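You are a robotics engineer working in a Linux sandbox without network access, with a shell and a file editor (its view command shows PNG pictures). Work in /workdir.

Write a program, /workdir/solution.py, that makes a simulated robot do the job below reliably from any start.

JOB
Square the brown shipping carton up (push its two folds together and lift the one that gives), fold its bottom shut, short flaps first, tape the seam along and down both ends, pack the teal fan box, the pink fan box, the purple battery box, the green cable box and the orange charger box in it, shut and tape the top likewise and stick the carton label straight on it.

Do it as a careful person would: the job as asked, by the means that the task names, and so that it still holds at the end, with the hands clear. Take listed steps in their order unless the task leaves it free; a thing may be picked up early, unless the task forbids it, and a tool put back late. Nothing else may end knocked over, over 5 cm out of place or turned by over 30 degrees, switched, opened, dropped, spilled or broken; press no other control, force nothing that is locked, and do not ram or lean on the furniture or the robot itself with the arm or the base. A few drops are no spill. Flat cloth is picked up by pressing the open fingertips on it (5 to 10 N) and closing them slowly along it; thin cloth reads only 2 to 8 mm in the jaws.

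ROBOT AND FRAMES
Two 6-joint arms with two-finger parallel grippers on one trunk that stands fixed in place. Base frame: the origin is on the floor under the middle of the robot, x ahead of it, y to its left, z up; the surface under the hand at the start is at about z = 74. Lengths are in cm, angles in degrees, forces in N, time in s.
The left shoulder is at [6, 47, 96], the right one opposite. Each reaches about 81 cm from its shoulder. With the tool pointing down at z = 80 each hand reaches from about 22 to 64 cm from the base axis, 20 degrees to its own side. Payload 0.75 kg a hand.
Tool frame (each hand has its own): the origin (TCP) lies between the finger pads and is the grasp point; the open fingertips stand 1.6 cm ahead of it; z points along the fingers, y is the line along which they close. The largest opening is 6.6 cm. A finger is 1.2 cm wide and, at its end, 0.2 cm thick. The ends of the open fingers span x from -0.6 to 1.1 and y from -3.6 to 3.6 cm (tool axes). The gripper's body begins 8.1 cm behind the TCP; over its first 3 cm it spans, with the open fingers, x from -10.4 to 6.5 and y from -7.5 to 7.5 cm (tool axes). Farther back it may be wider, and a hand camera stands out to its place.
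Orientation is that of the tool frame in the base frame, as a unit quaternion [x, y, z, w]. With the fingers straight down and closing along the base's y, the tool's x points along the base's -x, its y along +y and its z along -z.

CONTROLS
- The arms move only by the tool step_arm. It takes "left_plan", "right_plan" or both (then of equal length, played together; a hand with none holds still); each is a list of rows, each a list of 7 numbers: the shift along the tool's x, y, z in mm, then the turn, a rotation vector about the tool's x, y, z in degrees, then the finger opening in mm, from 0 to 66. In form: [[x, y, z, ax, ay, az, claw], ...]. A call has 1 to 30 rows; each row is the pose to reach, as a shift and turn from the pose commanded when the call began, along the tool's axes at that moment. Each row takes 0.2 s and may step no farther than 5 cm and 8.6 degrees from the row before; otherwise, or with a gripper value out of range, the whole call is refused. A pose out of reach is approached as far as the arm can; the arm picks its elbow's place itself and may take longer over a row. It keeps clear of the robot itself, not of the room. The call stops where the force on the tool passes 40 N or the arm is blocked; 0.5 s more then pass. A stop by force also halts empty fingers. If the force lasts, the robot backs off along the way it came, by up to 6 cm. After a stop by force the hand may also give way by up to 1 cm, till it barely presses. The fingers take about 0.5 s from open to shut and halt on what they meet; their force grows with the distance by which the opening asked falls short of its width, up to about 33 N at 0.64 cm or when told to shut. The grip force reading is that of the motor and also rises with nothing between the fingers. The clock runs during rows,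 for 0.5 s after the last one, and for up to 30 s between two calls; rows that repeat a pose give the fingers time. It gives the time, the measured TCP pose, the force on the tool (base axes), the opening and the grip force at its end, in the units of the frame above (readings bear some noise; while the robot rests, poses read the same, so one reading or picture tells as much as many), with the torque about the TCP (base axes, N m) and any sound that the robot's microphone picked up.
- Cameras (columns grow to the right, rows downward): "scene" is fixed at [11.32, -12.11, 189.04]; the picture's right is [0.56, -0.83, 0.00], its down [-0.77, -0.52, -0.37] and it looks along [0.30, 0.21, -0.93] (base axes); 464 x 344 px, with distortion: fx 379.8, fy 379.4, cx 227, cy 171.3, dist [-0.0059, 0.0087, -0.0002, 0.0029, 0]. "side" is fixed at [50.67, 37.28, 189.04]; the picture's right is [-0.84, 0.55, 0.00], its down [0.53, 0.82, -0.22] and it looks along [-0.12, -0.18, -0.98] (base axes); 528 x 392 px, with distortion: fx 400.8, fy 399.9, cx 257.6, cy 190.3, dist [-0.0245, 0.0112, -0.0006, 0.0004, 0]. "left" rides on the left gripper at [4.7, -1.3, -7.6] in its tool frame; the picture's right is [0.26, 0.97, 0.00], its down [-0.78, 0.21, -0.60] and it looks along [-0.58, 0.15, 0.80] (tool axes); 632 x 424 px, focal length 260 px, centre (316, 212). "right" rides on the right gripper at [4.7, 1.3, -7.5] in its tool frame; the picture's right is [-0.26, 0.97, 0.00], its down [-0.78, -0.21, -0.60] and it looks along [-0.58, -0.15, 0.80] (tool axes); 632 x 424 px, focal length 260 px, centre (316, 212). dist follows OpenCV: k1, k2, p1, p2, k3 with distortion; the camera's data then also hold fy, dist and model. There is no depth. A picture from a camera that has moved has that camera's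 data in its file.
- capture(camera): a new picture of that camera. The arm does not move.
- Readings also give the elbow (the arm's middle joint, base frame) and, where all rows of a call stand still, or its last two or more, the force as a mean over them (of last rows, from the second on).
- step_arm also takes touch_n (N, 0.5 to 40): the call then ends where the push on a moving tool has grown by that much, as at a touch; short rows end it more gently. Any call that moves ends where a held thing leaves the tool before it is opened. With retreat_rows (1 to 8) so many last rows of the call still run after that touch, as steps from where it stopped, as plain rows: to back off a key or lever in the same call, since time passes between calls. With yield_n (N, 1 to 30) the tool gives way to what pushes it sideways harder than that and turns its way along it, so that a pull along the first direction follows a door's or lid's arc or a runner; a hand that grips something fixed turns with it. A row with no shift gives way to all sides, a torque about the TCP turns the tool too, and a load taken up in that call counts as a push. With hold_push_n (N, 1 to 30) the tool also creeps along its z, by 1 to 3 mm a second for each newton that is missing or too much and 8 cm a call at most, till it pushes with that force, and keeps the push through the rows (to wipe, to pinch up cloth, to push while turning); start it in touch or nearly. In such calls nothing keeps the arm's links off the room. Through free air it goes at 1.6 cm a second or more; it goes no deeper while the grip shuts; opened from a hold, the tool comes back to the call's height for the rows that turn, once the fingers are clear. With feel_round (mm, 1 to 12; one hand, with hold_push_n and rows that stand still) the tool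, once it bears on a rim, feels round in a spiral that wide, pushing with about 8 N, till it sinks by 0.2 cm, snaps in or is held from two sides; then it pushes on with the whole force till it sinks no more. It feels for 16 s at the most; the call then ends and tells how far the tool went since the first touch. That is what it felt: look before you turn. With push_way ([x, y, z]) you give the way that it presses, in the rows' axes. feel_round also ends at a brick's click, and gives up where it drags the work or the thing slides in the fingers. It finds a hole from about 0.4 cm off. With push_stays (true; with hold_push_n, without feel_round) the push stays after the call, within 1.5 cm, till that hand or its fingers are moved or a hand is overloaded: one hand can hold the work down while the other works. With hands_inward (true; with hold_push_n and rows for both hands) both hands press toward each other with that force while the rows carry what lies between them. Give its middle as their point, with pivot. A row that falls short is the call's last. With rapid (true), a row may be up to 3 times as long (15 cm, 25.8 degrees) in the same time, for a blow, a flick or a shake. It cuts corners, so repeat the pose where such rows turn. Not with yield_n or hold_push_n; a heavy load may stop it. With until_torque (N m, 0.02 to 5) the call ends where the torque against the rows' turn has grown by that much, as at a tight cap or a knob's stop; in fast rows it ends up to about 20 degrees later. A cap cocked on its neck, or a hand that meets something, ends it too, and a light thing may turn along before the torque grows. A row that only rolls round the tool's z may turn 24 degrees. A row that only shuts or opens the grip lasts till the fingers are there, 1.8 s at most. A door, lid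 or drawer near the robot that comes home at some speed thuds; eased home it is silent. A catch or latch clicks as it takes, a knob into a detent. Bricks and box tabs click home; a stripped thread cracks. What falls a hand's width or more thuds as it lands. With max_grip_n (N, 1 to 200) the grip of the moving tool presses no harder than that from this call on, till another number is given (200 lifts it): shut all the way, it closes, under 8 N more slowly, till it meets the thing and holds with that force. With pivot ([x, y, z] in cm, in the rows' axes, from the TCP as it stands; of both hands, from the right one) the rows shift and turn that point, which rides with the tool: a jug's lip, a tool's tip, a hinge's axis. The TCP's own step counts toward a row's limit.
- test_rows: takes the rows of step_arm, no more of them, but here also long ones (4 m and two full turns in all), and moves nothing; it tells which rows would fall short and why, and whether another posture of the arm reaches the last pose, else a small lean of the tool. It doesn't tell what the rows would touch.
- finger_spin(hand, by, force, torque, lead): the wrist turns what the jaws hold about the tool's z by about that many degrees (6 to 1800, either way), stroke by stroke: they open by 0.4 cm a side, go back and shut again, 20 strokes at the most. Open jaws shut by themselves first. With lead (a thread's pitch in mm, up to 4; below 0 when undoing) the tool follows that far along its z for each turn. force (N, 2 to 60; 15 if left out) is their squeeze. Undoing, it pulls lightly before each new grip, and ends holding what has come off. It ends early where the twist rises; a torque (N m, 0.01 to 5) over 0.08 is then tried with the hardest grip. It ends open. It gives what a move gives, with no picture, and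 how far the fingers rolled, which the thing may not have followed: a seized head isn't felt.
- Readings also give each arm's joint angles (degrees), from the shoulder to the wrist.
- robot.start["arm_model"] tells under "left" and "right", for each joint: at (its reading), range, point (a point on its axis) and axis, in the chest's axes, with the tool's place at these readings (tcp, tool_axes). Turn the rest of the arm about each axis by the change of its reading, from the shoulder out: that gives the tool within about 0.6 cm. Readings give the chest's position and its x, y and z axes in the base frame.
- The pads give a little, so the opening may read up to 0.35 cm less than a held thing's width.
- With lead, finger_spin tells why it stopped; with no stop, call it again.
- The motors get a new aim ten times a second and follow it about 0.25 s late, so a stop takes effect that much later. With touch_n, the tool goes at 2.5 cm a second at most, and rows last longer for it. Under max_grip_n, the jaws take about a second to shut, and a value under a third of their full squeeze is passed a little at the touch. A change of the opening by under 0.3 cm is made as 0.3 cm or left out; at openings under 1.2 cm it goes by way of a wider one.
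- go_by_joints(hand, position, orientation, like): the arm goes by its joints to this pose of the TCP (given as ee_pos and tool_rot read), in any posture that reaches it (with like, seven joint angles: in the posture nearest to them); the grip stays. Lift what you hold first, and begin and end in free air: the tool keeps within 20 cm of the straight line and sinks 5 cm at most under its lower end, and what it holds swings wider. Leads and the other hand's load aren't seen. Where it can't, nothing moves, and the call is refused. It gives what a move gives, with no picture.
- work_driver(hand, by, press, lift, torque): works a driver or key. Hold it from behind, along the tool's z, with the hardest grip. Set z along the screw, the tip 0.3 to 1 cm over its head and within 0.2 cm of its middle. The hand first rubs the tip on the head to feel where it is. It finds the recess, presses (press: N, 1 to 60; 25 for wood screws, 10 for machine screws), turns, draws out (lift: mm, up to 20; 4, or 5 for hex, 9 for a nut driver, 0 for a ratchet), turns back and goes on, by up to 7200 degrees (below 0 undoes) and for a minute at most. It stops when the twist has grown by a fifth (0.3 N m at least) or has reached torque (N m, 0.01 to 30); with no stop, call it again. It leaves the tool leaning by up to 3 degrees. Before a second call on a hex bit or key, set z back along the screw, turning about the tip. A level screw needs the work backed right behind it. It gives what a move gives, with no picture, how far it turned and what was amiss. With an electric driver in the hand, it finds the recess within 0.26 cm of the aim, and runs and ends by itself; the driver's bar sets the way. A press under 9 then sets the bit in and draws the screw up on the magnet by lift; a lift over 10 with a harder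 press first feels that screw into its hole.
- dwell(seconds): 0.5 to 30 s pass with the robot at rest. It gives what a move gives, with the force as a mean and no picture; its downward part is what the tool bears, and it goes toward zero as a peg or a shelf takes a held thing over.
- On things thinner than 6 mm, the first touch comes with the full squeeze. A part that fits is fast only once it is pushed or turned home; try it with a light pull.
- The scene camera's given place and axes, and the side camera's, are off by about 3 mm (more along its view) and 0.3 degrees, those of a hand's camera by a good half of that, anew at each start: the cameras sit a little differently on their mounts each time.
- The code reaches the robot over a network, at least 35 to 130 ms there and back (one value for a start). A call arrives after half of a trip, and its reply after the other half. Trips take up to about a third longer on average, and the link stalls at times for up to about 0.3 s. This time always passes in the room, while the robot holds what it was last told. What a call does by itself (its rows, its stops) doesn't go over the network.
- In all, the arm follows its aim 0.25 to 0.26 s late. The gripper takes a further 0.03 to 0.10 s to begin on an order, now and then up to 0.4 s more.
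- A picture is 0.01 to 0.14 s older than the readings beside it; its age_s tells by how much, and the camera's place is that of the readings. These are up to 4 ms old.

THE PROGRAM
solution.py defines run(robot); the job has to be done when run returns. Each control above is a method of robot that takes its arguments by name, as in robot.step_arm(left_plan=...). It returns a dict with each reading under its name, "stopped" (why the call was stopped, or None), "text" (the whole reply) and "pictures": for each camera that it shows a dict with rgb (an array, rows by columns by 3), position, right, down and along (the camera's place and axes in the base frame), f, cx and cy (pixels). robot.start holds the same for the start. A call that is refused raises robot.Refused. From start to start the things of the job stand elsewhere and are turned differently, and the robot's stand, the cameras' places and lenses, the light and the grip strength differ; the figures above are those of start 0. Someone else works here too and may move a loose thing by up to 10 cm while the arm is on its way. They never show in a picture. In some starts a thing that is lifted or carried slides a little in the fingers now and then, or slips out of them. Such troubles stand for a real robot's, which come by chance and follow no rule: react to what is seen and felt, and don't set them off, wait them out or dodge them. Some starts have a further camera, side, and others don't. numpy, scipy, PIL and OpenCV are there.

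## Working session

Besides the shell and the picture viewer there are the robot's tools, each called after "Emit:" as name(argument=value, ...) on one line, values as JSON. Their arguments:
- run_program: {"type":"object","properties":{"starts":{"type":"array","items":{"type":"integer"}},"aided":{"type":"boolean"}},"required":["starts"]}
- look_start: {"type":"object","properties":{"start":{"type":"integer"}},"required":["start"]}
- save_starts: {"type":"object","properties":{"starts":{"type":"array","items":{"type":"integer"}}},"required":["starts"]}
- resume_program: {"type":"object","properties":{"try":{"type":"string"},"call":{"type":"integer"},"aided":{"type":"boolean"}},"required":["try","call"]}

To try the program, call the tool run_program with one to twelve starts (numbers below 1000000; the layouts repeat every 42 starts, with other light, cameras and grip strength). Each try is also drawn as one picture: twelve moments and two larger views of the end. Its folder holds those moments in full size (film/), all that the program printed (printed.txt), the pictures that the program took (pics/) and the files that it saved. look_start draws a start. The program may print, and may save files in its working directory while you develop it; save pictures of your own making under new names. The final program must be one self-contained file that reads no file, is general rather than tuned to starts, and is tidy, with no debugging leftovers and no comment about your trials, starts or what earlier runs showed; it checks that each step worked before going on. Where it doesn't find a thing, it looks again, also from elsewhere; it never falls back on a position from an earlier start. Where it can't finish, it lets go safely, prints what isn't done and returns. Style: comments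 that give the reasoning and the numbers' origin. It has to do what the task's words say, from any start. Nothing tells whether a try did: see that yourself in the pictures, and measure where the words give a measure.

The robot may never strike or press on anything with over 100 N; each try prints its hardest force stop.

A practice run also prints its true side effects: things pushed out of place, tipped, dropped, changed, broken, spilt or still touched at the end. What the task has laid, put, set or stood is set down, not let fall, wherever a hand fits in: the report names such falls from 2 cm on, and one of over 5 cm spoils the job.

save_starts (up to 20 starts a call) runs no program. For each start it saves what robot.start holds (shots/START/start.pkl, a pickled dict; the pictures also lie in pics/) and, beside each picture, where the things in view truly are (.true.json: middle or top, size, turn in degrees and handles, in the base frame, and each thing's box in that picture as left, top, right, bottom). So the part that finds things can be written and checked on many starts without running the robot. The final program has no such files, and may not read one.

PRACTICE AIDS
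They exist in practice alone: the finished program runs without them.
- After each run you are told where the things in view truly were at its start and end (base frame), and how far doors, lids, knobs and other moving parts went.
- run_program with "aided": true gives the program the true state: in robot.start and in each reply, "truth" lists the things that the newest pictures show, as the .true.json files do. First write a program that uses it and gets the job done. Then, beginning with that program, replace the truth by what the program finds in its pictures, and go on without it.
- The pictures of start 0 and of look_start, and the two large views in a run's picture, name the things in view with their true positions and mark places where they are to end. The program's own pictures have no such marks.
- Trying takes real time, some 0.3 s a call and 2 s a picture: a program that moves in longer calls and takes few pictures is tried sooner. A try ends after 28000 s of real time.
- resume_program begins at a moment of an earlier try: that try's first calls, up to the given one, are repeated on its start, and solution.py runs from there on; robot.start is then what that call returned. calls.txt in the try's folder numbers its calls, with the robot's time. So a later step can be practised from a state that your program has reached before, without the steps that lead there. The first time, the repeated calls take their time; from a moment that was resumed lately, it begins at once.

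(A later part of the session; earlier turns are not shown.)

```bash
cd /workdir; ls; cat src/1_arms.py
```

```text
__pycache__
build.sh
crop.sh
dev.py
dry.py
exp.py
go.sh
hand.py
job.py
last.sh
lib.py
lib0.py
out.sh
pics
runs
shots
solution.py
src
start0
tmp
"""Squares, tapes, packs, shuts and labels the shipping carton.

Lengths are in cm, angles in degrees, forces in N, all in the base frame unless said otherwise.
"""
import itertools
from dataclasses import dataclass, field, replace

import cv2
import numpy as np
from scipy.optimize import minimize
from scipy.spatial.transform import Rotation


class Trouble(Exception):
    """A step that cannot be finished."""


# ---------------------------------------------------------------------------------------------
# Geometry
# ---------------------------------------------------------------------------------------------

X, Y, Z = np.eye(3)
TABLE = 74.0


def vec(*values):
    return np.array(values, float)


def unit(v):
    return v / np.linalg.norm(v)


def turned(rotvec):
    """The rotation matrix of a rotation vector in degrees."""
    return cv2.Rodrigues(np.radians(np.asarray(rotvec, float)))[0]


def rot(axis, degrees):
    return turned(axis * degrees)


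def rotvec(matrix):
    return Rotation.from_matrix(matrix).as_rotvec(degrees=True)


def sin(degrees):
    return np.sin(np.radians(degrees))


def cos(degrees):
    return np.cos(np.radians(degrees))


def wrap(degrees, period=360):
    return (degrees + period / 2) % period - period / 2


def heading(v):
    return np.degrees(np.arctan2(v[1], v[0]))


@dataclass(frozen=True)
class Place:
    """A level frame on the table. Called with (x, y, height) it gives that point in the base frame."""
    x: float
    y: float
    yaw: float = 0.0

    @property
    def axes(self):
        return rot(Z, self.yaw)

    def __call__(self, x=0.0, y=0.0, z=0.0):
        return vec(self.x, self.y, TABLE) + self.axes @ vec(x, y, z)

    def local(self, points):
        return (points - self()) @ self.axes

    def moved(self, x=0.0, y=0.0, yaw=0.0):
        return Place(*self(x, y)[:2], self.yaw + yaw)

    def toward(self, other, share):
        return Place(*(a + (b - a) * share for a, b in zip(vars(self).values(), vars(other).values())))

    def distance(self, other):
        return np.hypot(self.x - other.x, self.y - other.y)


# ---------------------------------------------------------------------------------------------
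# The arms
# ---------------------------------------------------------------------------------------------

# Links and joint ranges as robot.start["arm_model"] gives them. Its third joint never moves.
UPPER_ARM, UPPER_ARM_LEAN, FOREARM, HAND = 30.594, 11.31, 30.0, 20.0
JOINT_RANGE = np.array([[-175, 175], [-104, 70], [2, 178], [-175, 175], [-105, 126], [-175, 175]])
LEVEL = np.column_stack([-Z, Y, X])  # the tool pointing ahead, its small camera underneath

# The joints are springs with friction: N m per radian, from how far they give under a known push,
# and the degrees by which each stays behind its aim.
STIFFNESS = vec(77, 265, 260, 44, 96, 10)
FRICTION_LAG = vec(0.17, 0.55, 0.27, 0.12, 0.2, 0.22)

TCP = vec(0, 0, 0)
TIP = vec(0, 0, 1.7)  # the fingertips, in the tool's axes
OPEN = 6.6


def pointing(azimuth, dip, roll=0):
    """Tool axes: pointing to that azimuth and so far below level. At roll 0 the fingers close level."""
    return rot(Z, azimuth) @ rot(Y, dip) @ LEVEL @ rot(Z, roll)


DOWN = pointing(0, 90)


@dataclass(frozen=True)
class Way:
    """A station on a hand's path: the point `at` of the tool stands at `point` and pushes with `push`."""
    point: np.ndarray
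    axes: np.ndarray
    claw: float = None
    push: np.ndarray = field(default_factory=lambda: np.zeros(3))
    at: np.ndarray = field(default_factory=TIP.copy)

    @property
    def tcp(self):
        return self.point - self.axes @ self.at

    def shifted(self, by, **changes):
        return replace(self, point=self.point + by, **changes)

    def backed(self, by, **changes):
        return self.shifted(-by * self.axes[:, 2], **changes)

    def toward(self, other, share):
        """On the straight way to the other station, turning about that one's tool point."""
        start = self.tcp + self.axes @ other.at
        return replace(other, point=start + (other.point - start) * share,
                       axes=self.axes @ turned(rotvec(self.axes.T @ other.axes) * share),
                       push=self.push + (other.push - self.push) * share)


class Arm:
    """One arm. Its poses are true ones: the readings with the joints' offsets put right."""

    def __init__(self, name):
        self.name = name
        self.side = 1 if name == "left" else -1  # the sign of y on this arm's side
        self.shoulder = vec(6, 47 * self.side, 96)
        self.offset = np.zeros(6)  # true minus read joint angles
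        self.mount = np.zeros(6)   # shift and turn of the camera on the hand
        self.sag = np.zeros(6)     # where the joints come to rest in free air, less their aim
        self.sense = np.zeros(6)   # the way each joint last turned
        self.load = None           # weight and centre (tool axes) of a heavy thing in the hand

    def read(self, reply):
        self.angles = np.delete(reply[self.name + "_joint angles"], 2)
        self.reading = (vec(*reply[self.name + "_ee_pos"]),
                        Rotation.from_quat(reply[self.name + "_tool_rot"]).as_matrix())
        self.opening = reply[self.name + "_opening"]
        self.force = vec(*reply[self.name + "_ft_force"])

    def restart(self, claw):
        """Goes on from where the arm stands, as the robot does after a stop."""
        self.sent = self.reading
        self.command = self.angles.astype(float)
        self.aim = self.wanted = self.angles + self.offset
        self.sense = np.zeros(6)
        self.way = replace(self.here(), claw=claw)

    def here(self, at=TIP):
        tcp, axes = self.forward(self.angles + self.offset)
        return Way(tcp + axes @ at, axes, at=at)

    def chain(self, q):
        """Each joint's axis and a point on it, and the tool's axes."""
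        m = -self.side
        base = rot(Z, m * q[0])
        elbow = self.shoulder + base @ rot(Y, q[1] + UPPER_ARM_LEAN) @ Z * UPPER_ARM
        fore = base @ rot(Y, q[1] + q[2] - 90)
        wrist = elbow + fore @ X * FOREARM
        rolled = fore @ rot(X, m * q[3])
        tool = rolled @ rot(Y, q[4]) @ rot(X, m * q[5]) @ LEVEL
        axes = np.array([m * Z, base @ Y, base @ Y, m * fore @ X, rolled @ Y, m * tool @ Z])
        return axes, np.array([self.shoulder, self.shoulder, elbow, wrist, wrist, wrist]), tool

    def forward(self, q):
        _, points, tool = self.chain(q)
        return points[-1] + tool @ Z * HAND, tool

    def solve(self, way, spare=1.0):
        """Joint angles with the wrist bent downward, as it starts; None if under `spare` is left."""
        m = -self.side
        wrist = way.tcp - way.axes @ Z * HAND - self.shoulder
        out, span = np.hypot(*wrist[:2]), np.linalg.norm(wrist)
        if not 8 < span < UPPER_ARM + FOREARM - 0.2 * spare:
            return None
        rise = np.degrees(np.arctan2(wrist[2], out)
                          + np.arccos((UPPER_ARM ** 2 + span ** 2 - FOREARM ** 2) / (2 * UPPER_ARM * span)))
        slope = np.degrees(np.arctan2(wrist[2] - UPPER_ARM * sin(rise), out - UPPER_ARM * cos(rise)))
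        w = (rot(Z, heading(wrist)) @ rot(Y, -slope)).T @ way.axes @ LEVEL.T
        shoulder = 90 - rise - UPPER_ARM_LEAN
        q = vec(m * heading(wrist), shoulder, 90 - shoulder - slope, m * heading((-w[2, 0], w[1, 0])),
                np.degrees(np.arccos(np.clip(w[0, 0], -1, 1))), m * heading((w[0, 2], w[0, 1])))
        inside = (q > JOINT_RANGE[:, 0] + 4 * spare) & (q < JOINT_RANGE[:, 1] - 4 * spare)
        return q if inside.all() else None

    def joints(self, way):
        q = self.solve(way)
        if q is None:
            raise Trouble(f"the {self.name} hand does not reach {np.round(way.point)}")
        return q

    def give(self, q, way):
        """The degrees by which the joints must be aimed beyond q for the push and the load."""
        axes, points, tool = self.chain(q)
        tcp = points[-1] + tool @ Z * HAND
        forces = [(way.push, way.at)] + ([(self.load[0] * Z, self.load[1])] if self.load else [])
        torque = sum((np.cross(tcp + tool @ at - points, f) * axes).sum(1) / 100 for f, at in forces)
        return np.degrees(torque / STIFFNESS)

    def command_for(self, q, way):
        """The joint angles to ask for, so that the joints truly get to q."""
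        wanted = q + self.give(q, way) - self.sag
        change = wanted - self.wanted
        self.sense = np.where(np.abs(change) > 0.02, np.sign(change), self.sense)
        self.aim, self.way, self.wanted = q, way, wanted
        return wanted + FRICTION_LAG * self.sense - self.offset


class Arms:
    """Moves both arms along stations, in rows that step_arm takes."""

    ROW_SHIFT, ROW_TURN, ROWS = 4.8, 8.3, 30  # a little under the limits of step_arm

    def __init__(self, robot):
        self.robot = robot
        self.left, self.right = self.both = Arm("left"), Arm("right")
        self.heard = []
        self.take(robot.start)
        for arm in self.both:
            arm.restart(min(arm.opening, OPEN))

    def take(self, reply):
        self.stopped = reply["stopped"]
        self.heard += [str(value) for key, value in reply.items() if "heard" in key]
        for arm in self.both:
            arm.read(reply)

    def zero(self):
        """Rows count from a commanded pose that no reading shows; go_by_joints sets it outright."""
        for arm in self.both:
            position, axes = arm.reading
            self.take(self.robot.go_by_joints(
                hand=arm.name, position=position.tolist(),
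                orientation=Rotation.from_matrix(axes).as_quat().tolist()))
            arm.restart(arm.way.claw)
            arm.sent = position, axes

    def move(self, paths, step=3.0, turn=7.0, hold=0, swing=False, touching=False, **options):
        """Takes each arm of `paths` through its stations, at `step` cm and `turn` degrees a row.

        With `swing` the joints turn evenly instead of the tool going straight. Unless a hand pushes
        or is `touching`, what it falls short at the end is made good in the moves that follow.
        """
        paths = {arm: path if isinstance(path, list) else [path] for arm, path in paths.items()}
        commands = {arm: [] for arm in paths}
        for leg in range(max(map(len, paths.values()))):
            ends, count = {}, 1
            for arm, path in paths.items():
                end = path[min(leg, len(path) - 1)]
                end = replace(end, claw=arm.way.claw) if end.claw is None else end
                ends[arm] = arm.way, arm.aim, end, arm.joints(end)
                count = max(count, np.linalg.norm(end.point - arm.way.toward(end, 0).point) / step,
                            np.linalg.norm(rotvec(arm.way.axes.T @ end.axes)) / turn,
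                            np.linalg.norm(end.push - arm.way.push) / 4,
                            np.abs(ends[arm][3] - arm.aim).max() / 14)
            count = int(np.ceil(count - 1e-6))
            for arm, (start, q_start, end, q_end) in ends.items():
                for share in np.arange(1, count + 1) / count:
                    way = start.toward(end, share)
                    q = q_start + (q_end - q_start) * share if swing else arm.joints(way)
                    commands[arm].append((arm.command_for(q, way), way.claw))
        self.play({arm: rows + rows[-1:] * hold for arm, rows in commands.items()}, **options)
        for arm in paths:
            if not (self.stopped or touching or arm.way.push.any()):
                arm.sag += 0.8 * np.clip(arm.angles + arm.offset - arm.aim, -1.5, 1.5)
        if self.stopped and "touch_n" not in options:
            raise Trouble(f"the arm was stopped: {self.stopped}")

    def play(self, commands, **options):
        """Sends rows of joint angles and openings, split where a row would be too long."""
        rows = {arm: [] for arm in commands}
        for row in zip(*commands.values()):
            for count in itertools.count(1):
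                parts = {arm: [arm.forward(arm.command + (q - arm.command) * k / count)
                               for k in range(1, count + 1)] for arm, (q, _) in zip(commands, row)}
                if count > 30 or all(self.short([(rows[arm] or [arm.sent])[-1]] + poses)
                                     for arm, poses in parts.items()):
                    break
            for arm, (q, claw) in zip(commands, row):
                rows[arm] += [(*pose, claw) for pose in parts[arm]]
                arm.command = q
        for first in range(0, len(rows[arm]), self.ROWS):
            plans = {}
            for arm in commands:
                origin, axes = arm.sent
                chunk = rows[arm][first:first + self.ROWS]
                plans[arm.name + "_plan"] = [
                    np.r_[(p - origin) @ axes * 10, rotvec(axes.T @ r), claw * 10].tolist() for p, r, claw in chunk]
                arm.sent = chunk[-1][:2]
            self.take(self.robot.step_arm(**plans, **options))
            if self.stopped:
                for arm in commands:
                    arm.restart(arm.way.claw)
                return

    def short(self, poses):
        return all(np.linalg.norm(b[0] - a[0]) < self.ROW_SHIFT
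                   and np.linalg.norm(rotvec(a[1].T @ b[1])) < self.ROW_TURN for a, b in zip(poses, poses[1:]))

    def settle(self, *arms, within=0.25):
        """Repeats the last station until the hands truly stand there."""
        for _ in range(3):
            if all(np.linalg.norm(arm.here(arm.way.at).point - arm.way.point) < within for arm in arms):
                return
            self.move({arm: arm.way for arm in arms})

    def grip(self, claw, *arms, **options):
        """Opens or shuts the fingers; such a row lasts until they are there."""
        for arm in arms:
            arm.way = replace(arm.way, claw=claw)
        self.take(self.robot.step_arm(**{arm.name + "_plan": [[0] * 6 + [claw * 10]] for arm in arms}, **options))
```

```bash
cd /workdir; cat src/2_eyes.py src/3_things.py
```

```text
# ---------------------------------------------------------------------------------------------
# Seeing
# ---------------------------------------------------------------------------------------------

def block(size, centre=(0, 0, 0)):
    """Points along the edges of a box."""
    grid = np.array(list(itertools.product((-1, -0.5, 0, 0.5, 1), repeat=3)))
    return grid[(np.abs(grid) == 1).sum(1) >= 2] * size / 2 + centre


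def disc(radius, centre):
    return np.array([vec(cos(a), sin(a), 0) * radius + centre for a in range(0, 360, 20)])


def placed(place, *parts):
    return [place() + part @ place.axes.T for part in parts]


class View:
    """A picture with its camera's pose, and its pixels sorted by colour."""

    def __init__(self, picture, white):
        self.rgb = picture["rgb"]
        self.position = vec(*picture["position"])
        self.axes = np.column_stack([picture["right"], picture["down"], picture["along"]])
        self.focal = vec(picture["f"], picture.get("fy", picture["f"]))
        self.centre = vec(picture["cx"], picture["cy"])
        self.lens = picture.get("dist", np.zeros(5))
        self.white = white
        self.masks, self.sums = {}, {}

    def project(self, points):
        """Pixel coordinates (a pixel's middle is at .5) and depth."""
        local = (points - self.position) @ self.axes
        x, y = (local[:, :2] / np.maximum(local[:, 2:], 0.1)).T
        k1, k2, p1, p2, k3 = self.lens
        r = np.minimum(x * x + y * y, 1.5)
        scale = 1 + r * (k1 + r * (k2 + r * k3))
        bent = np.column_stack([x * scale + 2 * p1 * x * y + p2 * (r + 2 * x * x),
                                y * scale + p1 * (r + 2 * y * y) + 2 * p2 * x * y])
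        return bent * self.focal + self.centre, local[:, 2]

    def sample(self, image, points):
        """The image's values at these points (rows by columns by 3); 0 where they are out of view."""
        pixels, depth = self.project(points.reshape(-1, 3))
        pixels[depth < 2] = -10
        pixels = (np.clip(pixels, -10, 2000) - 0.5).astype(np.float32).reshape(*points.shape[:2], 2)
        return cv2.remap(image.astype(np.float32), pixels, None, cv2.INTER_LINEAR)

    @property
    def balanced(self):
        return cv2.GaussianBlur((self.rgb / self.white).astype(np.float32), (0, 0), 0.6)

    def mask(self, *colours):
        """Pixels of any of these colours. The hue bands lie midway between the things' own hues."""
        if not self.masks:
            hue, saturation, value = cv2.split(cv2.cvtColor(self.balanced, cv2.COLOR_RGB2HSV))
            coloured = (saturation > 0.24) & (saturation * value > 0.06)
            # The teal box is only some 20 degrees off the table's hue, so that is taken from the picture.
            teal = np.median(np.r_[hue[coloured & (hue > 140) & (hue < 175)], [163] * 500]) + 9
            bands = dict(red=(352, 373), brown=(13, 55), green=(65, 138), table=(138, teal), teal=(teal, 200),
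                         purple=(245, 300), pink=(300, 352))
            self.masks = {name: coloured & ((hue - a) % 360 < b - a) for name, (a, b) in bands.items()}
            self.masks["orange"] = self.masks["brown"] & (hue < 29) & (saturation > 0.44)
            self.masks["white"] = ~coloured & (value > 0.62)
            self.masks["dark"] = ~coloured & (value <= 0.62)
            self.masks["none"] = np.zeros_like(coloured)
        return np.any([self.masks[colour] for colour in colours], axis=0)

    def votes(self, paint):
        """+1 on the thing's colours, -1 on those that it cannot have, 0 on what may hide it."""
        return self.mask(*paint[0]).astype(np.float32) - self.mask(*paint[1])

    def covered(self, paint, part):
        """The sum of the votes inside the outline of a convex part, to a fraction of a pixel."""
        if paint not in self.sums:
            self.sums[paint] = np.pad(np.cumsum(self.votes(paint), axis=1), ((0, 0), (1, 1)))
        sums = self.sums[paint]
        pixels, depth = self.project(part)
        if (depth > 2).sum() < 3:
            return 0.0
        a = cv2.convexHull(pixels[depth > 2].astype(np.float32))[:, 0].astype(float)
        b = np.roll(a, 1, axis=0)
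        y = np.arange(max(0, np.ceil(a[:, 1].min() * 2 - 0.5)), min(len(sums) * 2, a[:, 1].max() * 2 - 0.5)) / 2 + 0.25
        share = (y[:, None] - a[:, 1]) / (b[:, 1] - a[:, 1] + 1e-9)
        x, crosses = a[:, 0] + share * (b[:, 0] - a[:, 0]), (share >= 0) & (share <= 1)
        ends = np.clip([np.where(crosses, x, 1e4).min(1), np.where(crosses, x, -1e4).max(1)], 0, sums.shape[1] - 2)
        row, column = y.astype(int), ends.astype(int)
        at_ends = sums[row, column] + (ends - column) * (sums[row, column + 1] - sums[row, column])
        return float((at_ends[1] - at_ends[0]).sum() / 2)


def fit(views, paint, shape, guess, spread):
    """The numbers for which the outline of shape(*numbers) covers the thing's colours best.

    `spread` is how far each number may be from its guess: a coarse scan of that range keeps the
    simplex search that follows off a neighbour's edge.
    """
    guess, spread = vec(*guess), vec(*spread)

    def cost(scaled):
        parts = shape(*(guess + scaled * spread))
        return 1e-3 * scaled @ scaled - sum(view.covered(paint, part) for view in views for part in parts)

    best = np.zeros(len(guess))
    for width in (1.0, 0.4):
        for axis in np.eye(len(guess)):
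            best = min((best + axis * k for k in np.linspace(-width, width, 9)), key=cost)
    for size in (0.2, 0.05):
        best = minimize(cost, best, method="Nelder-Mead", options=dict(
            initial_simplex=np.vstack([best, best + size * np.eye(len(guess))]), xatol=0.004, fatol=1e9)).x
    return guess + best * spread


def evidence(views, paint, parts):
    """The share of the known pixels in the outline that are the thing's, and how many cm2 these are."""
    good = bad = area = 0.0
    for view in views:
        own = sum(view.covered((paint[0], ("none",)), part) for part in parts)
        good, bad = good + own, bad - sum(view.covered((("none",), paint[1]), part) for part in parts)
        area = max(area, own * (np.linalg.norm(parts[0].mean(0) - view.position) / view.focal[0]) ** 2)
    return good / max(good + bad, 1), area


class Eyes:
    """Takes pictures and puts their cameras where they truly are."""

    def __init__(self, robot, arms):
        self.robot, self.arms = robot, arms
        self.white = {name: self.white_of(picture["rgb"]) for name, picture in robot.start["pictures"].items()}
        self.fixed = [name for name in self.white if name not in ("left", "right")]
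        self.shift = {name: np.zeros(2) for name in self.fixed}

    @staticmethod
    def white_of(rgb):
        """A camera's white: the brightest of the nearly grey pixels, which are paper or wall."""
        pixels = rgb.reshape(-1, 3).astype(float)
        grey = pixels[pixels.min(1) > 0.72 * pixels.max(1)]
        low, high = np.percentile(grey.sum(1), [88, 98])
        return grey[(grey.sum(1) >= low) & (grey.sum(1) <= high)].mean(0)

    def picture(self, name):
        return self.robot.capture(camera=name)["pictures"][name]

    def room(self):
        """New views from the fixed cameras."""
        views = [View(self.picture(name), self.white[name]) for name in self.fixed]
        for name, view in zip(self.fixed, views):
            view.centre += self.shift[name]
        return views

    def line_up(self, views, paint, parts):
        """Shifts the fixed cameras' pictures so that they show these parts where the hands see them."""
        for name, view in zip(self.fixed, views):
            def shape(right, down):
                slope = view.axes[:, :2] @ (vec(right, down) / view.focal)
                return [part + np.outer((part - view.position) @ view.axes[:, 2], slope) for part in parts]
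            self.shift[name] = np.clip(fit([view], paint, shape, (0, 0), (5, 5)), -8, 8)
            view.centre += self.shift[name]

    def hand(self, arm):
        view = View(self.picture(arm.name), self.white[arm.name])
        view.position, view.axes = self.true_camera(arm, arm.angles, view, arm.offset, arm.mount)
        return view

    @staticmethod
    def true_camera(arm, angles, view, offset, mount):
        (read, read_axes), (true, true_axes) = arm.forward(angles), arm.forward(angles + offset)
        change = true_axes @ read_axes.T
        return true + change @ (view.position - read) + true_axes @ mount[:3], change @ view.axes @ turned(mount[3:])

    # Postures in which both hand cameras see the leaflet ahead, with the wrists bent so differently
    # that each joint's offset shows.
    CALIBRATION_POSTURES = np.array([[65, -25, 143, -76, 47, 91], [52, 8, 89, -29, 49, 18], [25, -2, 113, 56, 32, -74],
                                     [70, -29, 143, -90, 34, -83], [82, 1, 122, -72, 73, -43]], float)
    # Expected size of the six offsets and of the camera's shift and turn, from the robot's description.
    CALIBRATION_SPREAD = vec(1.5, 0.4, 0.4, 2.5, 2.5, 2.5, 0.17, 0.17, 0.17, 0.17, 0.17, 0.17)

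    def calibrate(self):
        """Finds the joints' offsets as those with which the rays to the same specks meet."""
        shots = []
        for posture in self.CALIBRATION_POSTURES:
            self.arms.move({arm: Way(*arm.forward(posture), OPEN, at=TCP) for arm in self.arms.both},
                           step=4, turn=8, swing=True, hold=1)
            for arm in self.arms.both:
                shots.append((arm, arm.angles, View(self.picture(arm.name), self.white[arm.name])))
        unknowns = self.adjust(shots, *self.match(shots))
        for arm, values in zip(self.arms.both, unknowns.reshape(2, 12)):
            arm.offset, arm.mount = values[:6], values[6:]
            arm.aim, arm.wanted = arm.aim + arm.offset, arm.wanted + arm.offset
            arm.way = Way(*arm.forward(arm.aim), OPEN, at=TCP)
            self.white[arm.name] = np.median([self.white_of(v.rgb) for a, _, v in shots if a is arm], axis=0)

    @staticmethod
    def match(shots):
        """Specks seen in three or more shots: for each sighting its speck, its shot and its ray's slopes."""
        sift, matcher = cv2.SIFT_create(contrastThreshold=0.02, enable_precise_upscale=True), cv2.BFMatcher()
        slopes, looks = [], []
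        for _, _, view in shots:
            points, look = sift.detectAndCompute(cv2.cvtColor(view.rgb, cv2.COLOR_RGB2GRAY), None)
            slopes.append((np.array([p.pt for p in points]) + 0.5 - view.centre) / view.focal)
            looks.append(np.sqrt(look / look.sum(1, keepdims=True)))
        groups = {}
        for i, j in itertools.combinations(range(len(shots)), 2):
            pairs = np.array([(m.queryIdx, m.trainIdx) for m, second in matcher.knnMatch(looks[i], looks[j], k=2)
                              if m.distance < 0.75 * second.distance]).reshape(-1, 2).astype(int)
            # Specks on the fingers stay put in the picture and tell nothing.
            pairs = pairs[np.linalg.norm(slopes[i][pairs[:, 0]] - slopes[j][pairs[:, 1]], axis=1) > 0.01]
            if len(pairs) < 12:
                continue
            _, agree = cv2.findEssentialMat(slopes[i][pairs[:, 0]], slopes[j][pairs[:, 1]], np.eye(3),
                                            cv2.RANSAC, 0.999, 0.003)
            if agree is not None and agree.sum() >= 12:
                for a, b in pairs[agree.ravel() > 0]:
                    group = groups.get((i, a), frozenset({(i, a)})) | groups.get((j, b), frozenset({(j, b)}))
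                    groups.update(dict.fromkeys(group, group))
        tracks = [g for g in set(groups.values()) if 3 <= len(g) == len({shot for shot, _ in g})]
        if len(tracks) < 30:
            raise Trouble("the hand cameras show too little to calibrate the arms by")
        seen = np.array([(k, shot, *slopes[shot][point]) for k, track in enumerate(tracks) for shot, point in track])
        return seen[:, 0].astype(int), seen[:, 1].astype(int), seen[:, 2:]

    def adjust(self, shots, speck, shot, slopes):
        """Bundle adjustment by Gauss-Newton steps; `width` is the miss (a slope) beyond which a sighting fades."""
        spread = np.tile(self.CALIBRATION_SPREAD, 2)
        unknowns = np.zeros(24)

        def cameras(values):
            own = dict(zip(self.arms.both, values.reshape(2, 12)))
            poses = [self.true_camera(arm, angles, view, own[arm][:6], own[arm][6:]) for arm, angles, view in shots]
            return np.array([p for p, _ in poses])[shot], np.array([a for _, a in poses])[shot]

        def misses(origin, axes, points):
            local = np.einsum("nji,nj->ni", axes, points[speck] - origin)
            depth = np.maximum(local[:, 2:], 3)
            return local[:, :2] / depth - slopes, depth

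        def per_speck(values):
            total = np.zeros((speck.max() + 1, *values.shape[1:]))
            np.add.at(total, speck, values)
            return total

        for width in vec(25, 15, 10, 6, 4, 3, 2, 2, 1.5, 1, 1, 1) / 260:
            origin, axes = cameras(unknowns)
            rays = np.einsum("nij,nj->ni", axes, np.c_[slopes, np.ones(len(slopes))])
            across = np.eye(3) - rays[:, :, None] * rays[:, None, :] / (rays ** 2).sum(1)[:, None, None]
            trust = np.ones(len(rays))
            for _ in range(5):
                weighted = across * (trust + 1e-6)[:, None, None]
                points = np.linalg.solve(per_speck(weighted) + 1e-9 * np.eye(3), per_speck(weighted @ origin[..., None]))[..., 0]
                miss, depth = misses(origin, axes, points)
                trust = (depth[:, 0] > 12) / (1 + (miss ** 2).sum(1) / width ** 2) ** 2
            weight = (np.sqrt(trust * (per_speck(trust)[speck] > 1.5)) / (width / 2))[:, None, None]
            by_point = weight * np.stack([misses(origin, axes, points + 1e-3 * d)[0] - miss for d in np.eye(3)], 2) / 1e-3
            by_unknown = weight * np.stack([misses(*cameras(unknowns + 1e-3 * d), points)[0] - miss
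                                            for d in np.eye(24)], 2) / 1e-3
            # The specks' own places are solved for and taken out (Schur complement).
            rest = np.concatenate([by_unknown, weight * miss[..., None]], axis=2)
            transposed = by_point.transpose(0, 2, 1)
            follow = np.linalg.solve(per_speck(transposed @ by_point) + 1e-6 * np.eye(3), per_speck(transposed @ rest))
            rest = (rest - by_point @ follow[speck]).reshape(-1, 25)
            unknowns -= np.linalg.solve(rest[:, :24].T @ rest[:, :24] + np.diag(spread ** -2),
                                        rest[:, :24].T @ rest[:, 24] + unknowns / spread ** 2)
        if (trust > 0.25).mean() < 0.4:
            raise Trouble("the hand cameras' pictures do not agree with one another")
        return unknowns


# ---------------------------------------------------------------------------------------------
# The things. Sizes are measured on them; each has its own frame, with heights above the table.
# ---------------------------------------------------------------------------------------------

def table_grid(height):
    """Points a cm apart over the part of the table that the hands reach."""
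    x, y = np.meshgrid(np.arange(14.0, 76), np.arange(-56.0, 70), indexing="ij")
    return np.dstack([x, y, np.full_like(x, TABLE + height)])


@dataclass(frozen=True)
class Thing:
    name: str
    paint: tuple        # its colours, and those that show where it is not
    parts: tuple        # its coloured parts, each a convex cloud of points
    patch: float        # half the width of the first part, by which it is sought
    area: float         # cm2 of its colours that a clear view shows at least
    period: float = 180

    def shape(self, x, y, yaw):
        return placed(Place(x, y, yaw), *self.parts)

    def refine(self, views, guess, spread=(2, 2, 8)):
        """Its place near the guess, or None if what is there does not look like it."""
        x, y, yaw = fit(views, self.paint, self.shape, (guess.x, guess.y, guess.yaw), spread)
        share, area = evidence(views, self.paint, self.shape(x, y, yaw))
        return Place(x, y, wrap(yaw, self.period)) if share > 0.75 and area > self.area else None

    def search(self, views, allowed=lambda points: True):
        """Its place anywhere on the table. Steep views count most, as low ones smear it along their line."""
        middle = self.parts[0].mean(0)
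        grid = table_grid(middle[2])
        seen = sum(view.sample(view.mask(*self.paint[0]), grid) * view.axes[2, 2] ** 2 for view in views)
        spots = cv2.GaussianBlur(seen, (0, 0), self.patch) - cv2.GaussianBlur(seen, (0, 0), 2 * self.patch)
        spots *= allowed(grid)
        for _ in range(3):
            spot = grid[np.unravel_index(spots.argmax(), spots.shape)]
            guesses = [Place(*spot[:2], yaw).moved(*-middle[:2]) for yaw in np.arange(0, self.period, 6)]
            guess = max(guesses, key=lambda g: sum(view.covered(self.paint, part) for view in views
                                                   for part in placed(g, *self.parts)))
            place = self.refine(views, guess, (1 + self.patch, 1 + self.patch, 15))
            if place:
                return place
            spots[np.linalg.norm(grid - spot, axis=2) < 2 * self.patch] = 0
        return None


def standing(size):
    return block(vec(*size), (0, 0, size[2] / 2))


FAN, SMALL, CHARGER = (18.4, 5.9, 6.6), (7.2, 4.0, 2.4), (7.0, 4.2, 3.4)
SIZES = dict(teal=FAN, pink=FAN, purple=SMALL, green=SMALL, orange=CHARGER)
BOXES = {colour: Thing(colour + " box", ((colour,), ("table",)), (standing(size),), size[1] / 2,
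                       0.25 * size[0] * size[1]) for colour, size in SIZES.items()}

CARD = ("brown",), ("table", "white")
FLAT_CARTON = Thing("flat carton", CARD, (standing((28.4, 42.7, 1.1)),), 10, 400)

# The tape gun lies on its side, x from the handle to the nose; its roll's hub and its handle are red.
GUN = Thing("tape gun", (("red",), ("table", "brown", "white")),
            (disc(3.7, (3.63, 0.85, 5.3)), block(vec(13.0, 2.15, 2.85), (-8.85, -1.8, 2.85))), 3, 35, 360)

LABEL_SIZE, LABEL_HEIGHT = vec(11.4, 7.6, 0), 7.5
LABEL = Thing("label", (("white",), ("table", "dark")), (block(LABEL_SIZE, (0, 0, LABEL_HEIGHT)),), 3, 40)

# The squared carton, x across it and y along its seams: half its outer size, and its panels.
WIDE, LONG, WALL, FLAP = 9.35, 12.9, 10.1, 9.15
HINGES = 18.3  # between the folds of an end wall


def tube(x, y, yaw, angle):
    """The carton lying open toward the robot, its end walls at `angle` to the table (90 is square)."""
    rise = vec(0, -HINGES * cos(angle), HINGES * sin(angle) + 0.4)
    floor = block(vec(WALL + 2 * FLAP, 2 * LONG, 0))
    return placed(Place(x, y, yaw), np.r_[floor, floor + rise])


def carton(height, width=2 * WIDE):
    """The square carton with an outline this high and wide, as its flaps stand."""
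    return Thing("carton", CARD, (standing((width, 2 * LONG, height)),), 8, 200)


@dataclass(frozen=True)
class Block:
    """Something to keep clear of."""
    place: Place
    size: tuple

    def gap(self, points):
        beyond = np.abs(self.place.local(points)) - vec(*self.size) * (0.5, 0.5, 1)
        return np.linalg.norm(np.maximum(beyond, 0), axis=-1) + np.minimum(beyond.max(-1), 0)


def gun_blocks(gun):
    """Handle, roll (as an eight-pointed star within its circle's reach) and nose."""
    return [Block(gun.moved(-8.0, -1.2), (14.8, 3.4, 4.3)), Block(gun.moved(12.5, -3.6), (5.7, 5.2, 5.6)),
            *(Block(gun.moved(3.63, 0.85, a), (10.9, 4.5, 5.8)) for a in (0, 45, 90, 135))]


def feeder_block(label):
    return Block(label.moved(2.6), (11.8, 12.0, LABEL_HEIGHT))
```

```bash
cd /workdir; cat src/4_bench.py src/5_carton.py src/9_run.py
```

```text
# ---------------------------------------------------------------------------------------------
# The bench: what stands where
# ---------------------------------------------------------------------------------------------

def looking(target, axes, distance):
    """Has the target in the half of the hand camera's picture that the fingers leave free."""
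    return Way(target, axes, OPEN, at=vec(4.7, 0, -7.6) + distance * vec(-sin(17), 0, cos(17)))


class Bench:
    """Finds the things and keeps their places."""

    def __init__(self, robot):
        self.arms = Arms(robot)
        self.eyes = Eyes(robot, self.arms)
        self.left, self.right = self.both = self.arms.both
        self.move = self.arms.move
        self.carton = self.gun = self.label = self.spot = None
        self.boxes = {}

    def lookout(self, arm, back=0):
        """High and to the side of the carton, looking at it and hiding little from the fixed cameras."""
        return looking(vec(37, 4, 80), pointing(-70 * arm.side, 62), 47 + back)

    def withdraw(self, *arms):
        self.move({arm: self.lookout(arm) for arm in arms}, step=4, turn=8, swing=True)

    def views(self, *arms):
        return self.eyes.room() + [self.eyes.hand(arm) for arm in arms]

    def sweep(self, arm):
        """Views of this arm's side of the table from above, for what the fixed cameras miss."""
        for x, y in ((33, 40), (50, 36), (42, 20)):
            self.move({arm: looking(vec(x, y * arm.side, TABLE), DOWN, 42)}, step=4, turn=8, swing=True)
            yield self.eyes.hand(arm)

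    def seek(self, thing, arm, views, allowed=lambda points: True):
        """The thing's place, if need be after looking from elsewhere."""
        place = thing.search(views, allowed)
        if place is None:
            views = list(self.sweep(arm))
            place = thing.search(views + self.eyes.room(), allowed)
            self.withdraw(arm)
        if place is None:
            raise Trouble(f"the {thing.name} is nowhere to be seen")
        return place

    def seek_box(self, colour, views):
        """The orange box is nearly the colour of the carton and of the leaflet's drawings; it is not sought there."""
        def allowed(points):
            beside = (np.abs(self.carton.local(points)[..., :2]) > self.footprint).any(-1)
            return (beside & (points[..., 1] > 8) & ((points[..., 0] < self.far) | (points[..., 1] > 28))
                    if colour == "orange" else points[..., 1] > -15)
        return self.seek(BOXES[colour], self.left, views, allowed)

    def seek_gun(self, views):
        return self.seek(GUN, self.right, views, lambda points: points[..., 1] < 5)

    def seek_label(self, views):
        return self.seek(LABEL, self.right, views, lambda points: points[..., 1] < -18)

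    def survey(self):
        """Calibrates the arms, lines the fixed cameras up with them on the flat carton, and finds all things."""
        self.arms.zero()
        self.eyes.calibrate()
        self.withdraw(*self.both)
        views = self.views(*self.both)
        rough = self.seek(FLAT_CARTON, self.right, views)
        self.carton, self.footprint = FLAT_CARTON.refine(views[-2:], rough) or rough, (15, 22)
        self.eyes.line_up(views, CARD, placed(self.carton, *FLAT_CARTON.parts))
        self.move({arm: looking(vec(41, 38 * arm.side, TABLE), DOWN, 45) for arm in self.both},
                  step=4, turn=8, swing=True)
        views += [self.eyes.hand(arm) for arm in self.both]
        self.measure_table(views)
        self.gun, self.label = self.seek_gun(views), self.seek_label(views)
        self.boxes = {colour: self.seek_box(colour, views) for colour in BOXES}

    def measure_table(self, views):
        """The table's near edge, and the foot of the leaflet behind the carton."""
        grid = table_grid(0)
        green = np.max([view.sample(view.mask("table"), grid) for view in views[-2:]], axis=0)
        self.near = grid[np.argmax(green.mean(1) > 0.1), 0, 0]
        steepest = min(views[:len(self.eyes.fixed)], key=lambda view: view.axes[2, 2])
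        paper = cv2.blur(steepest.sample(steepest.mask("white"), grid), (9, 3)) > 0.6
        paper &= (grid[..., 0] > 45) & (np.abs(grid[..., 1] - 5) < 20)
        self.far = grid[paper, 0].min(initial=76)

    def gap(self, points):
        """How far each point is from the loose things and the leaflet."""
        blocks = [*gun_blocks(self.gun), feeder_block(self.label),
                  *(Block(place, SIZES[colour]) for colour, place in self.boxes.items())]
        return np.min([self.far - points[..., 0], *(b.gap(points) for b in blocks)], axis=0)

    def roomiest(self, places, points, margin, cost):
        """Of these places the cheapest at which the points keep their margin, or come nearest to it."""
        spread = np.array([placed(place, points)[0] for place in places])
        lack = np.maximum(margin - self.gap(spread), 0).max(1)
        return places[np.argmin(20 * lack + [cost(place) for place in places])]

    def find_carton(self, thing, *arms, spread=(3, 3, 10)):
        """Looks where the carton was left, then as far around as someone may have moved it."""
        for attempt in range(3):
            views = self.views(*arms)
            place = thing.refine(views, self.carton, spread)
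            if place is None or place.distance(self.carton) > 3:
                place = thing.refine(views, thing.refine(views, self.carton, (12, 12, 30)) or self.carton, spread)
            if place:
                self.carton = replace(place, yaw=self.carton.yaw + wrap(place.yaw - self.carton.yaw, 180))
                return views
            if arms:
                self.move({arm: self.lookout(arm, 3 + 3 * attempt) for arm in arms}, swing=True)
        raise Trouble("the carton does not look as it should by now")


# ---------------------------------------------------------------------------------------------
# Squaring, turning and tumbling the carton
# ---------------------------------------------------------------------------------------------

FLAT_HALF = 21.4  # from the flat carton's middle to a fold


def finger(side):
    """The end of one open finger, in the tool's axes."""
    return vec(0, side * OPEN / 2, 1.6)


class Handler(Bench):

    def make_room(self):
        """Slides the flat carton under two fingertips to where the fingers fit in beside its folds."""
        hands = vec((0, FLAT_HALF + 2.2, 0), (0, FLAT_HALF + 3.4, 6), (2.5, FLAT_HALF + 3.4, 6), (-2.5, FLAT_HALF + 3.4, 6),
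                    (0, -FLAT_HALF - 2, 0), (0, -FLAT_HALF - 5, 5), (2.5, -FLAT_HALF - 5, 5), (-2.5, -FLAT_HALF - 5, 5))
        rim = np.array([(x, y, 0.5) for x in np.linspace(-14.2, 14.2, 13) for y in np.linspace(-FLAT_HALF, FLAT_HALF, 19)
                        if abs(x) > 14 or abs(y) > 21])
        for attempt in range(3):
            now = self.carton
            places = [Place(now.x + dx, now.y + dy, now.yaw * share) for dx in range(-10, 9)
                      for dy in np.arange(-8, 8.1, 0.5) for share in (0, 0.25, 0.5, 0.75, 1)]
            goal = self.roomiest(places, np.r_[hands, rim], 0.4, lambda p: (
                0.3 * p.distance(now) + 0.5 * max(abs(p.yaw) - 7, 0) + 0.02 * abs(p.yaw - now.yaw)
                + max(p.x - 46, 0) + 2 * max(max(self.near + 11, 34) - p.x, 0)))
            if goal.distance(now) < 0.6 + 0.3 * attempt and abs(goal.yaw - now.yaw) < 4:
                return

            def tip(arm, place, height, push=0):
                return Way(place(0, 13 * arm.side, height), DOWN, 0, -push * Z)
            self.move({arm: tip(arm, now, 12) for arm in self.both}, swing=True)
            self.move({arm: tip(arm, now, 3) for arm in self.both})
            self.move({arm: [tip(arm, now, 1, 5), tip(arm, goal, 1, 5), tip(arm, goal, 4), tip(arm, goal, 12)]
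                       for arm in self.both}, step=1)
            self.withdraw(*self.both)
            self.carton = goal
            self.find_carton(FLAT_CARTON, *self.both, spread=(6, 6, 15))

    def on_edge(self, arm, floor, angle, push=(0, 0), off=(0, 0), tilt=24):
        """The open hand astride the tube's upper edge on its side: one pad beside it, one fingertip on top.

        `floor` is the wall that lies on the table; `push` and `off` are inward and upward.
        """
        inward = floor.axes @ Y * -arm.side
        edge = floor(0, arm.side * LONG - HINGES * cos(angle), HINGES * sin(angle) + 0.4)
        depth = OPEN * sin(tilt)
        return Way(edge + (off[0] + depth * sin(tilt)) * inward + (off[1] - depth) * Z,
                   floor.axes @ rot(X, -arm.side * tilt) @ DOWN, OPEN, push[0] * inward + push[1] * Z, finger(arm.side))

    def open_up(self):
        """Pushes the folds together; the right one gives and is lifted, then bent on past square."""
        floor = self.carton.moved(0, FLAT_HALF - LONG)

        def both(angle, push, off=0.0, height=0.0):
            at = floor.moved(0, -0.7 * HINGES * (1 - cos(angle)))
            fold = Way(at(0, LONG + 0.2 + off, height + np.interp(angle, (10, 40), (0, 0.5))),
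                       at.axes @ rot(X, -max(6, angle - 50)) @ DOWN, 0, at.axes @ Y * -push)
            edge = self.on_edge(self.right, at, angle, (push, 0), (-off, height + np.interp(angle, (2, 10), (0.8, 0.3))),
                                np.interp(angle, (5, 30), (16, 24)))
            return at, fold, edge

        def go(stations, **how):
            self.move({self.left: [s[1] for s in stations], self.right: [s[2] for s in stations]}, **how)

        go([both(2, 0, 1.3, 14)], swing=True)
        go([both(2, 0, 1.3, 3)])
        self.arms.settle(*self.both)
        go([both(2, 0, 1.3, -0.4), both(2, 3, 0, -0.3)], step=0.8, touching=True)
        stations = [both(*s) for s in ((2, 10), (6, 10), (12, 9), (20, 7), (30, 6), (45, 5), (60, 4), (72, 4), (80, 4))]
        go(stations, step=1, turn=4)
        self.carton, fold, _ = stations[-1]
        self.move({self.right: self.on_edge(self.right, self.carton, 80, (4, -10))})
        self.move({self.left: [fold.shifted(self.carton.axes @ vec(0, 1.5, 2), push=0 * Z),
                               fold.shifted(self.carton.axes @ vec(0, 7, 14), push=0 * Z)]})
        self.withdraw(self.left)

    def bend(self, arm, start, to):
        """With the hand on the tube's edge leans it over. The downward push keeps it from sliding."""
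        self.move({arm: [self.on_edge(arm, self.carton, a, (3, -10)) for a in np.linspace(start, to, 7)]},
                  step=1.2, hold=2)
        rest = to + 38 * arm.side
        self.move({arm: [*(self.on_edge(arm, self.carton, a, (0, -4)) for a in np.linspace(to, rest, 5)[1:]),
                         self.on_edge(arm, self.carton, rest, off=(-2.5, 2)),
                         self.on_edge(arm, self.carton, rest, off=(-4, 8))]}, step=1.5)
        self.withdraw(arm)

    def tube_angle(self):
        views = self.views(*self.both)
        numbers = self.carton.x, self.carton.y, self.carton.yaw, 80
        for spread in ((8, 8, 15, 70), (2, 2, 5, 10)):
            numbers = fit(views, CARD, tube, numbers, spread)
        self.carton = Place(*numbers[:3])
        return numbers[3]

    def square(self):
        """Card springs back by about 38 degrees, so it is bent that far past square, and more if need be."""
        for _ in range(3):
            self.make_room()
            self.open_up()
            beyond = 38
            self.bend(self.right, 80, 90 + beyond)
            angle = self.tube_angle()
            if angle > 25:
                break
            self.carton = self.carton.moved(0, LONG - FLAT_HALF)
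            self.find_carton(FLAT_CARTON, *self.both)
        for _ in range(4):
            if abs(angle - 90) < 3:
                return
            arm = self.right if angle < 90 else self.left
            beyond = beyond + min(90 - angle, 10) if angle < 90 else 36
            self.move({arm: self.on_edge(arm, self.carton, angle, off=(-2, 8))}, swing=True)
            self.move({arm: [self.on_edge(arm, self.carton, angle, off=(-1.5, 1)),
                             self.on_edge(arm, self.carton, angle, (0, -10))]}, step=1.5)
            self.bend(arm, angle, 90 - beyond * arm.side)
            angle = self.tube_angle()
        if abs(angle - 90) > 7:
            raise Trouble("the carton does not stay square")


class Job(Handler):

    def steps(self):
        return [("finding the things", self.survey),
                ("squaring the carton", self.square)]
```

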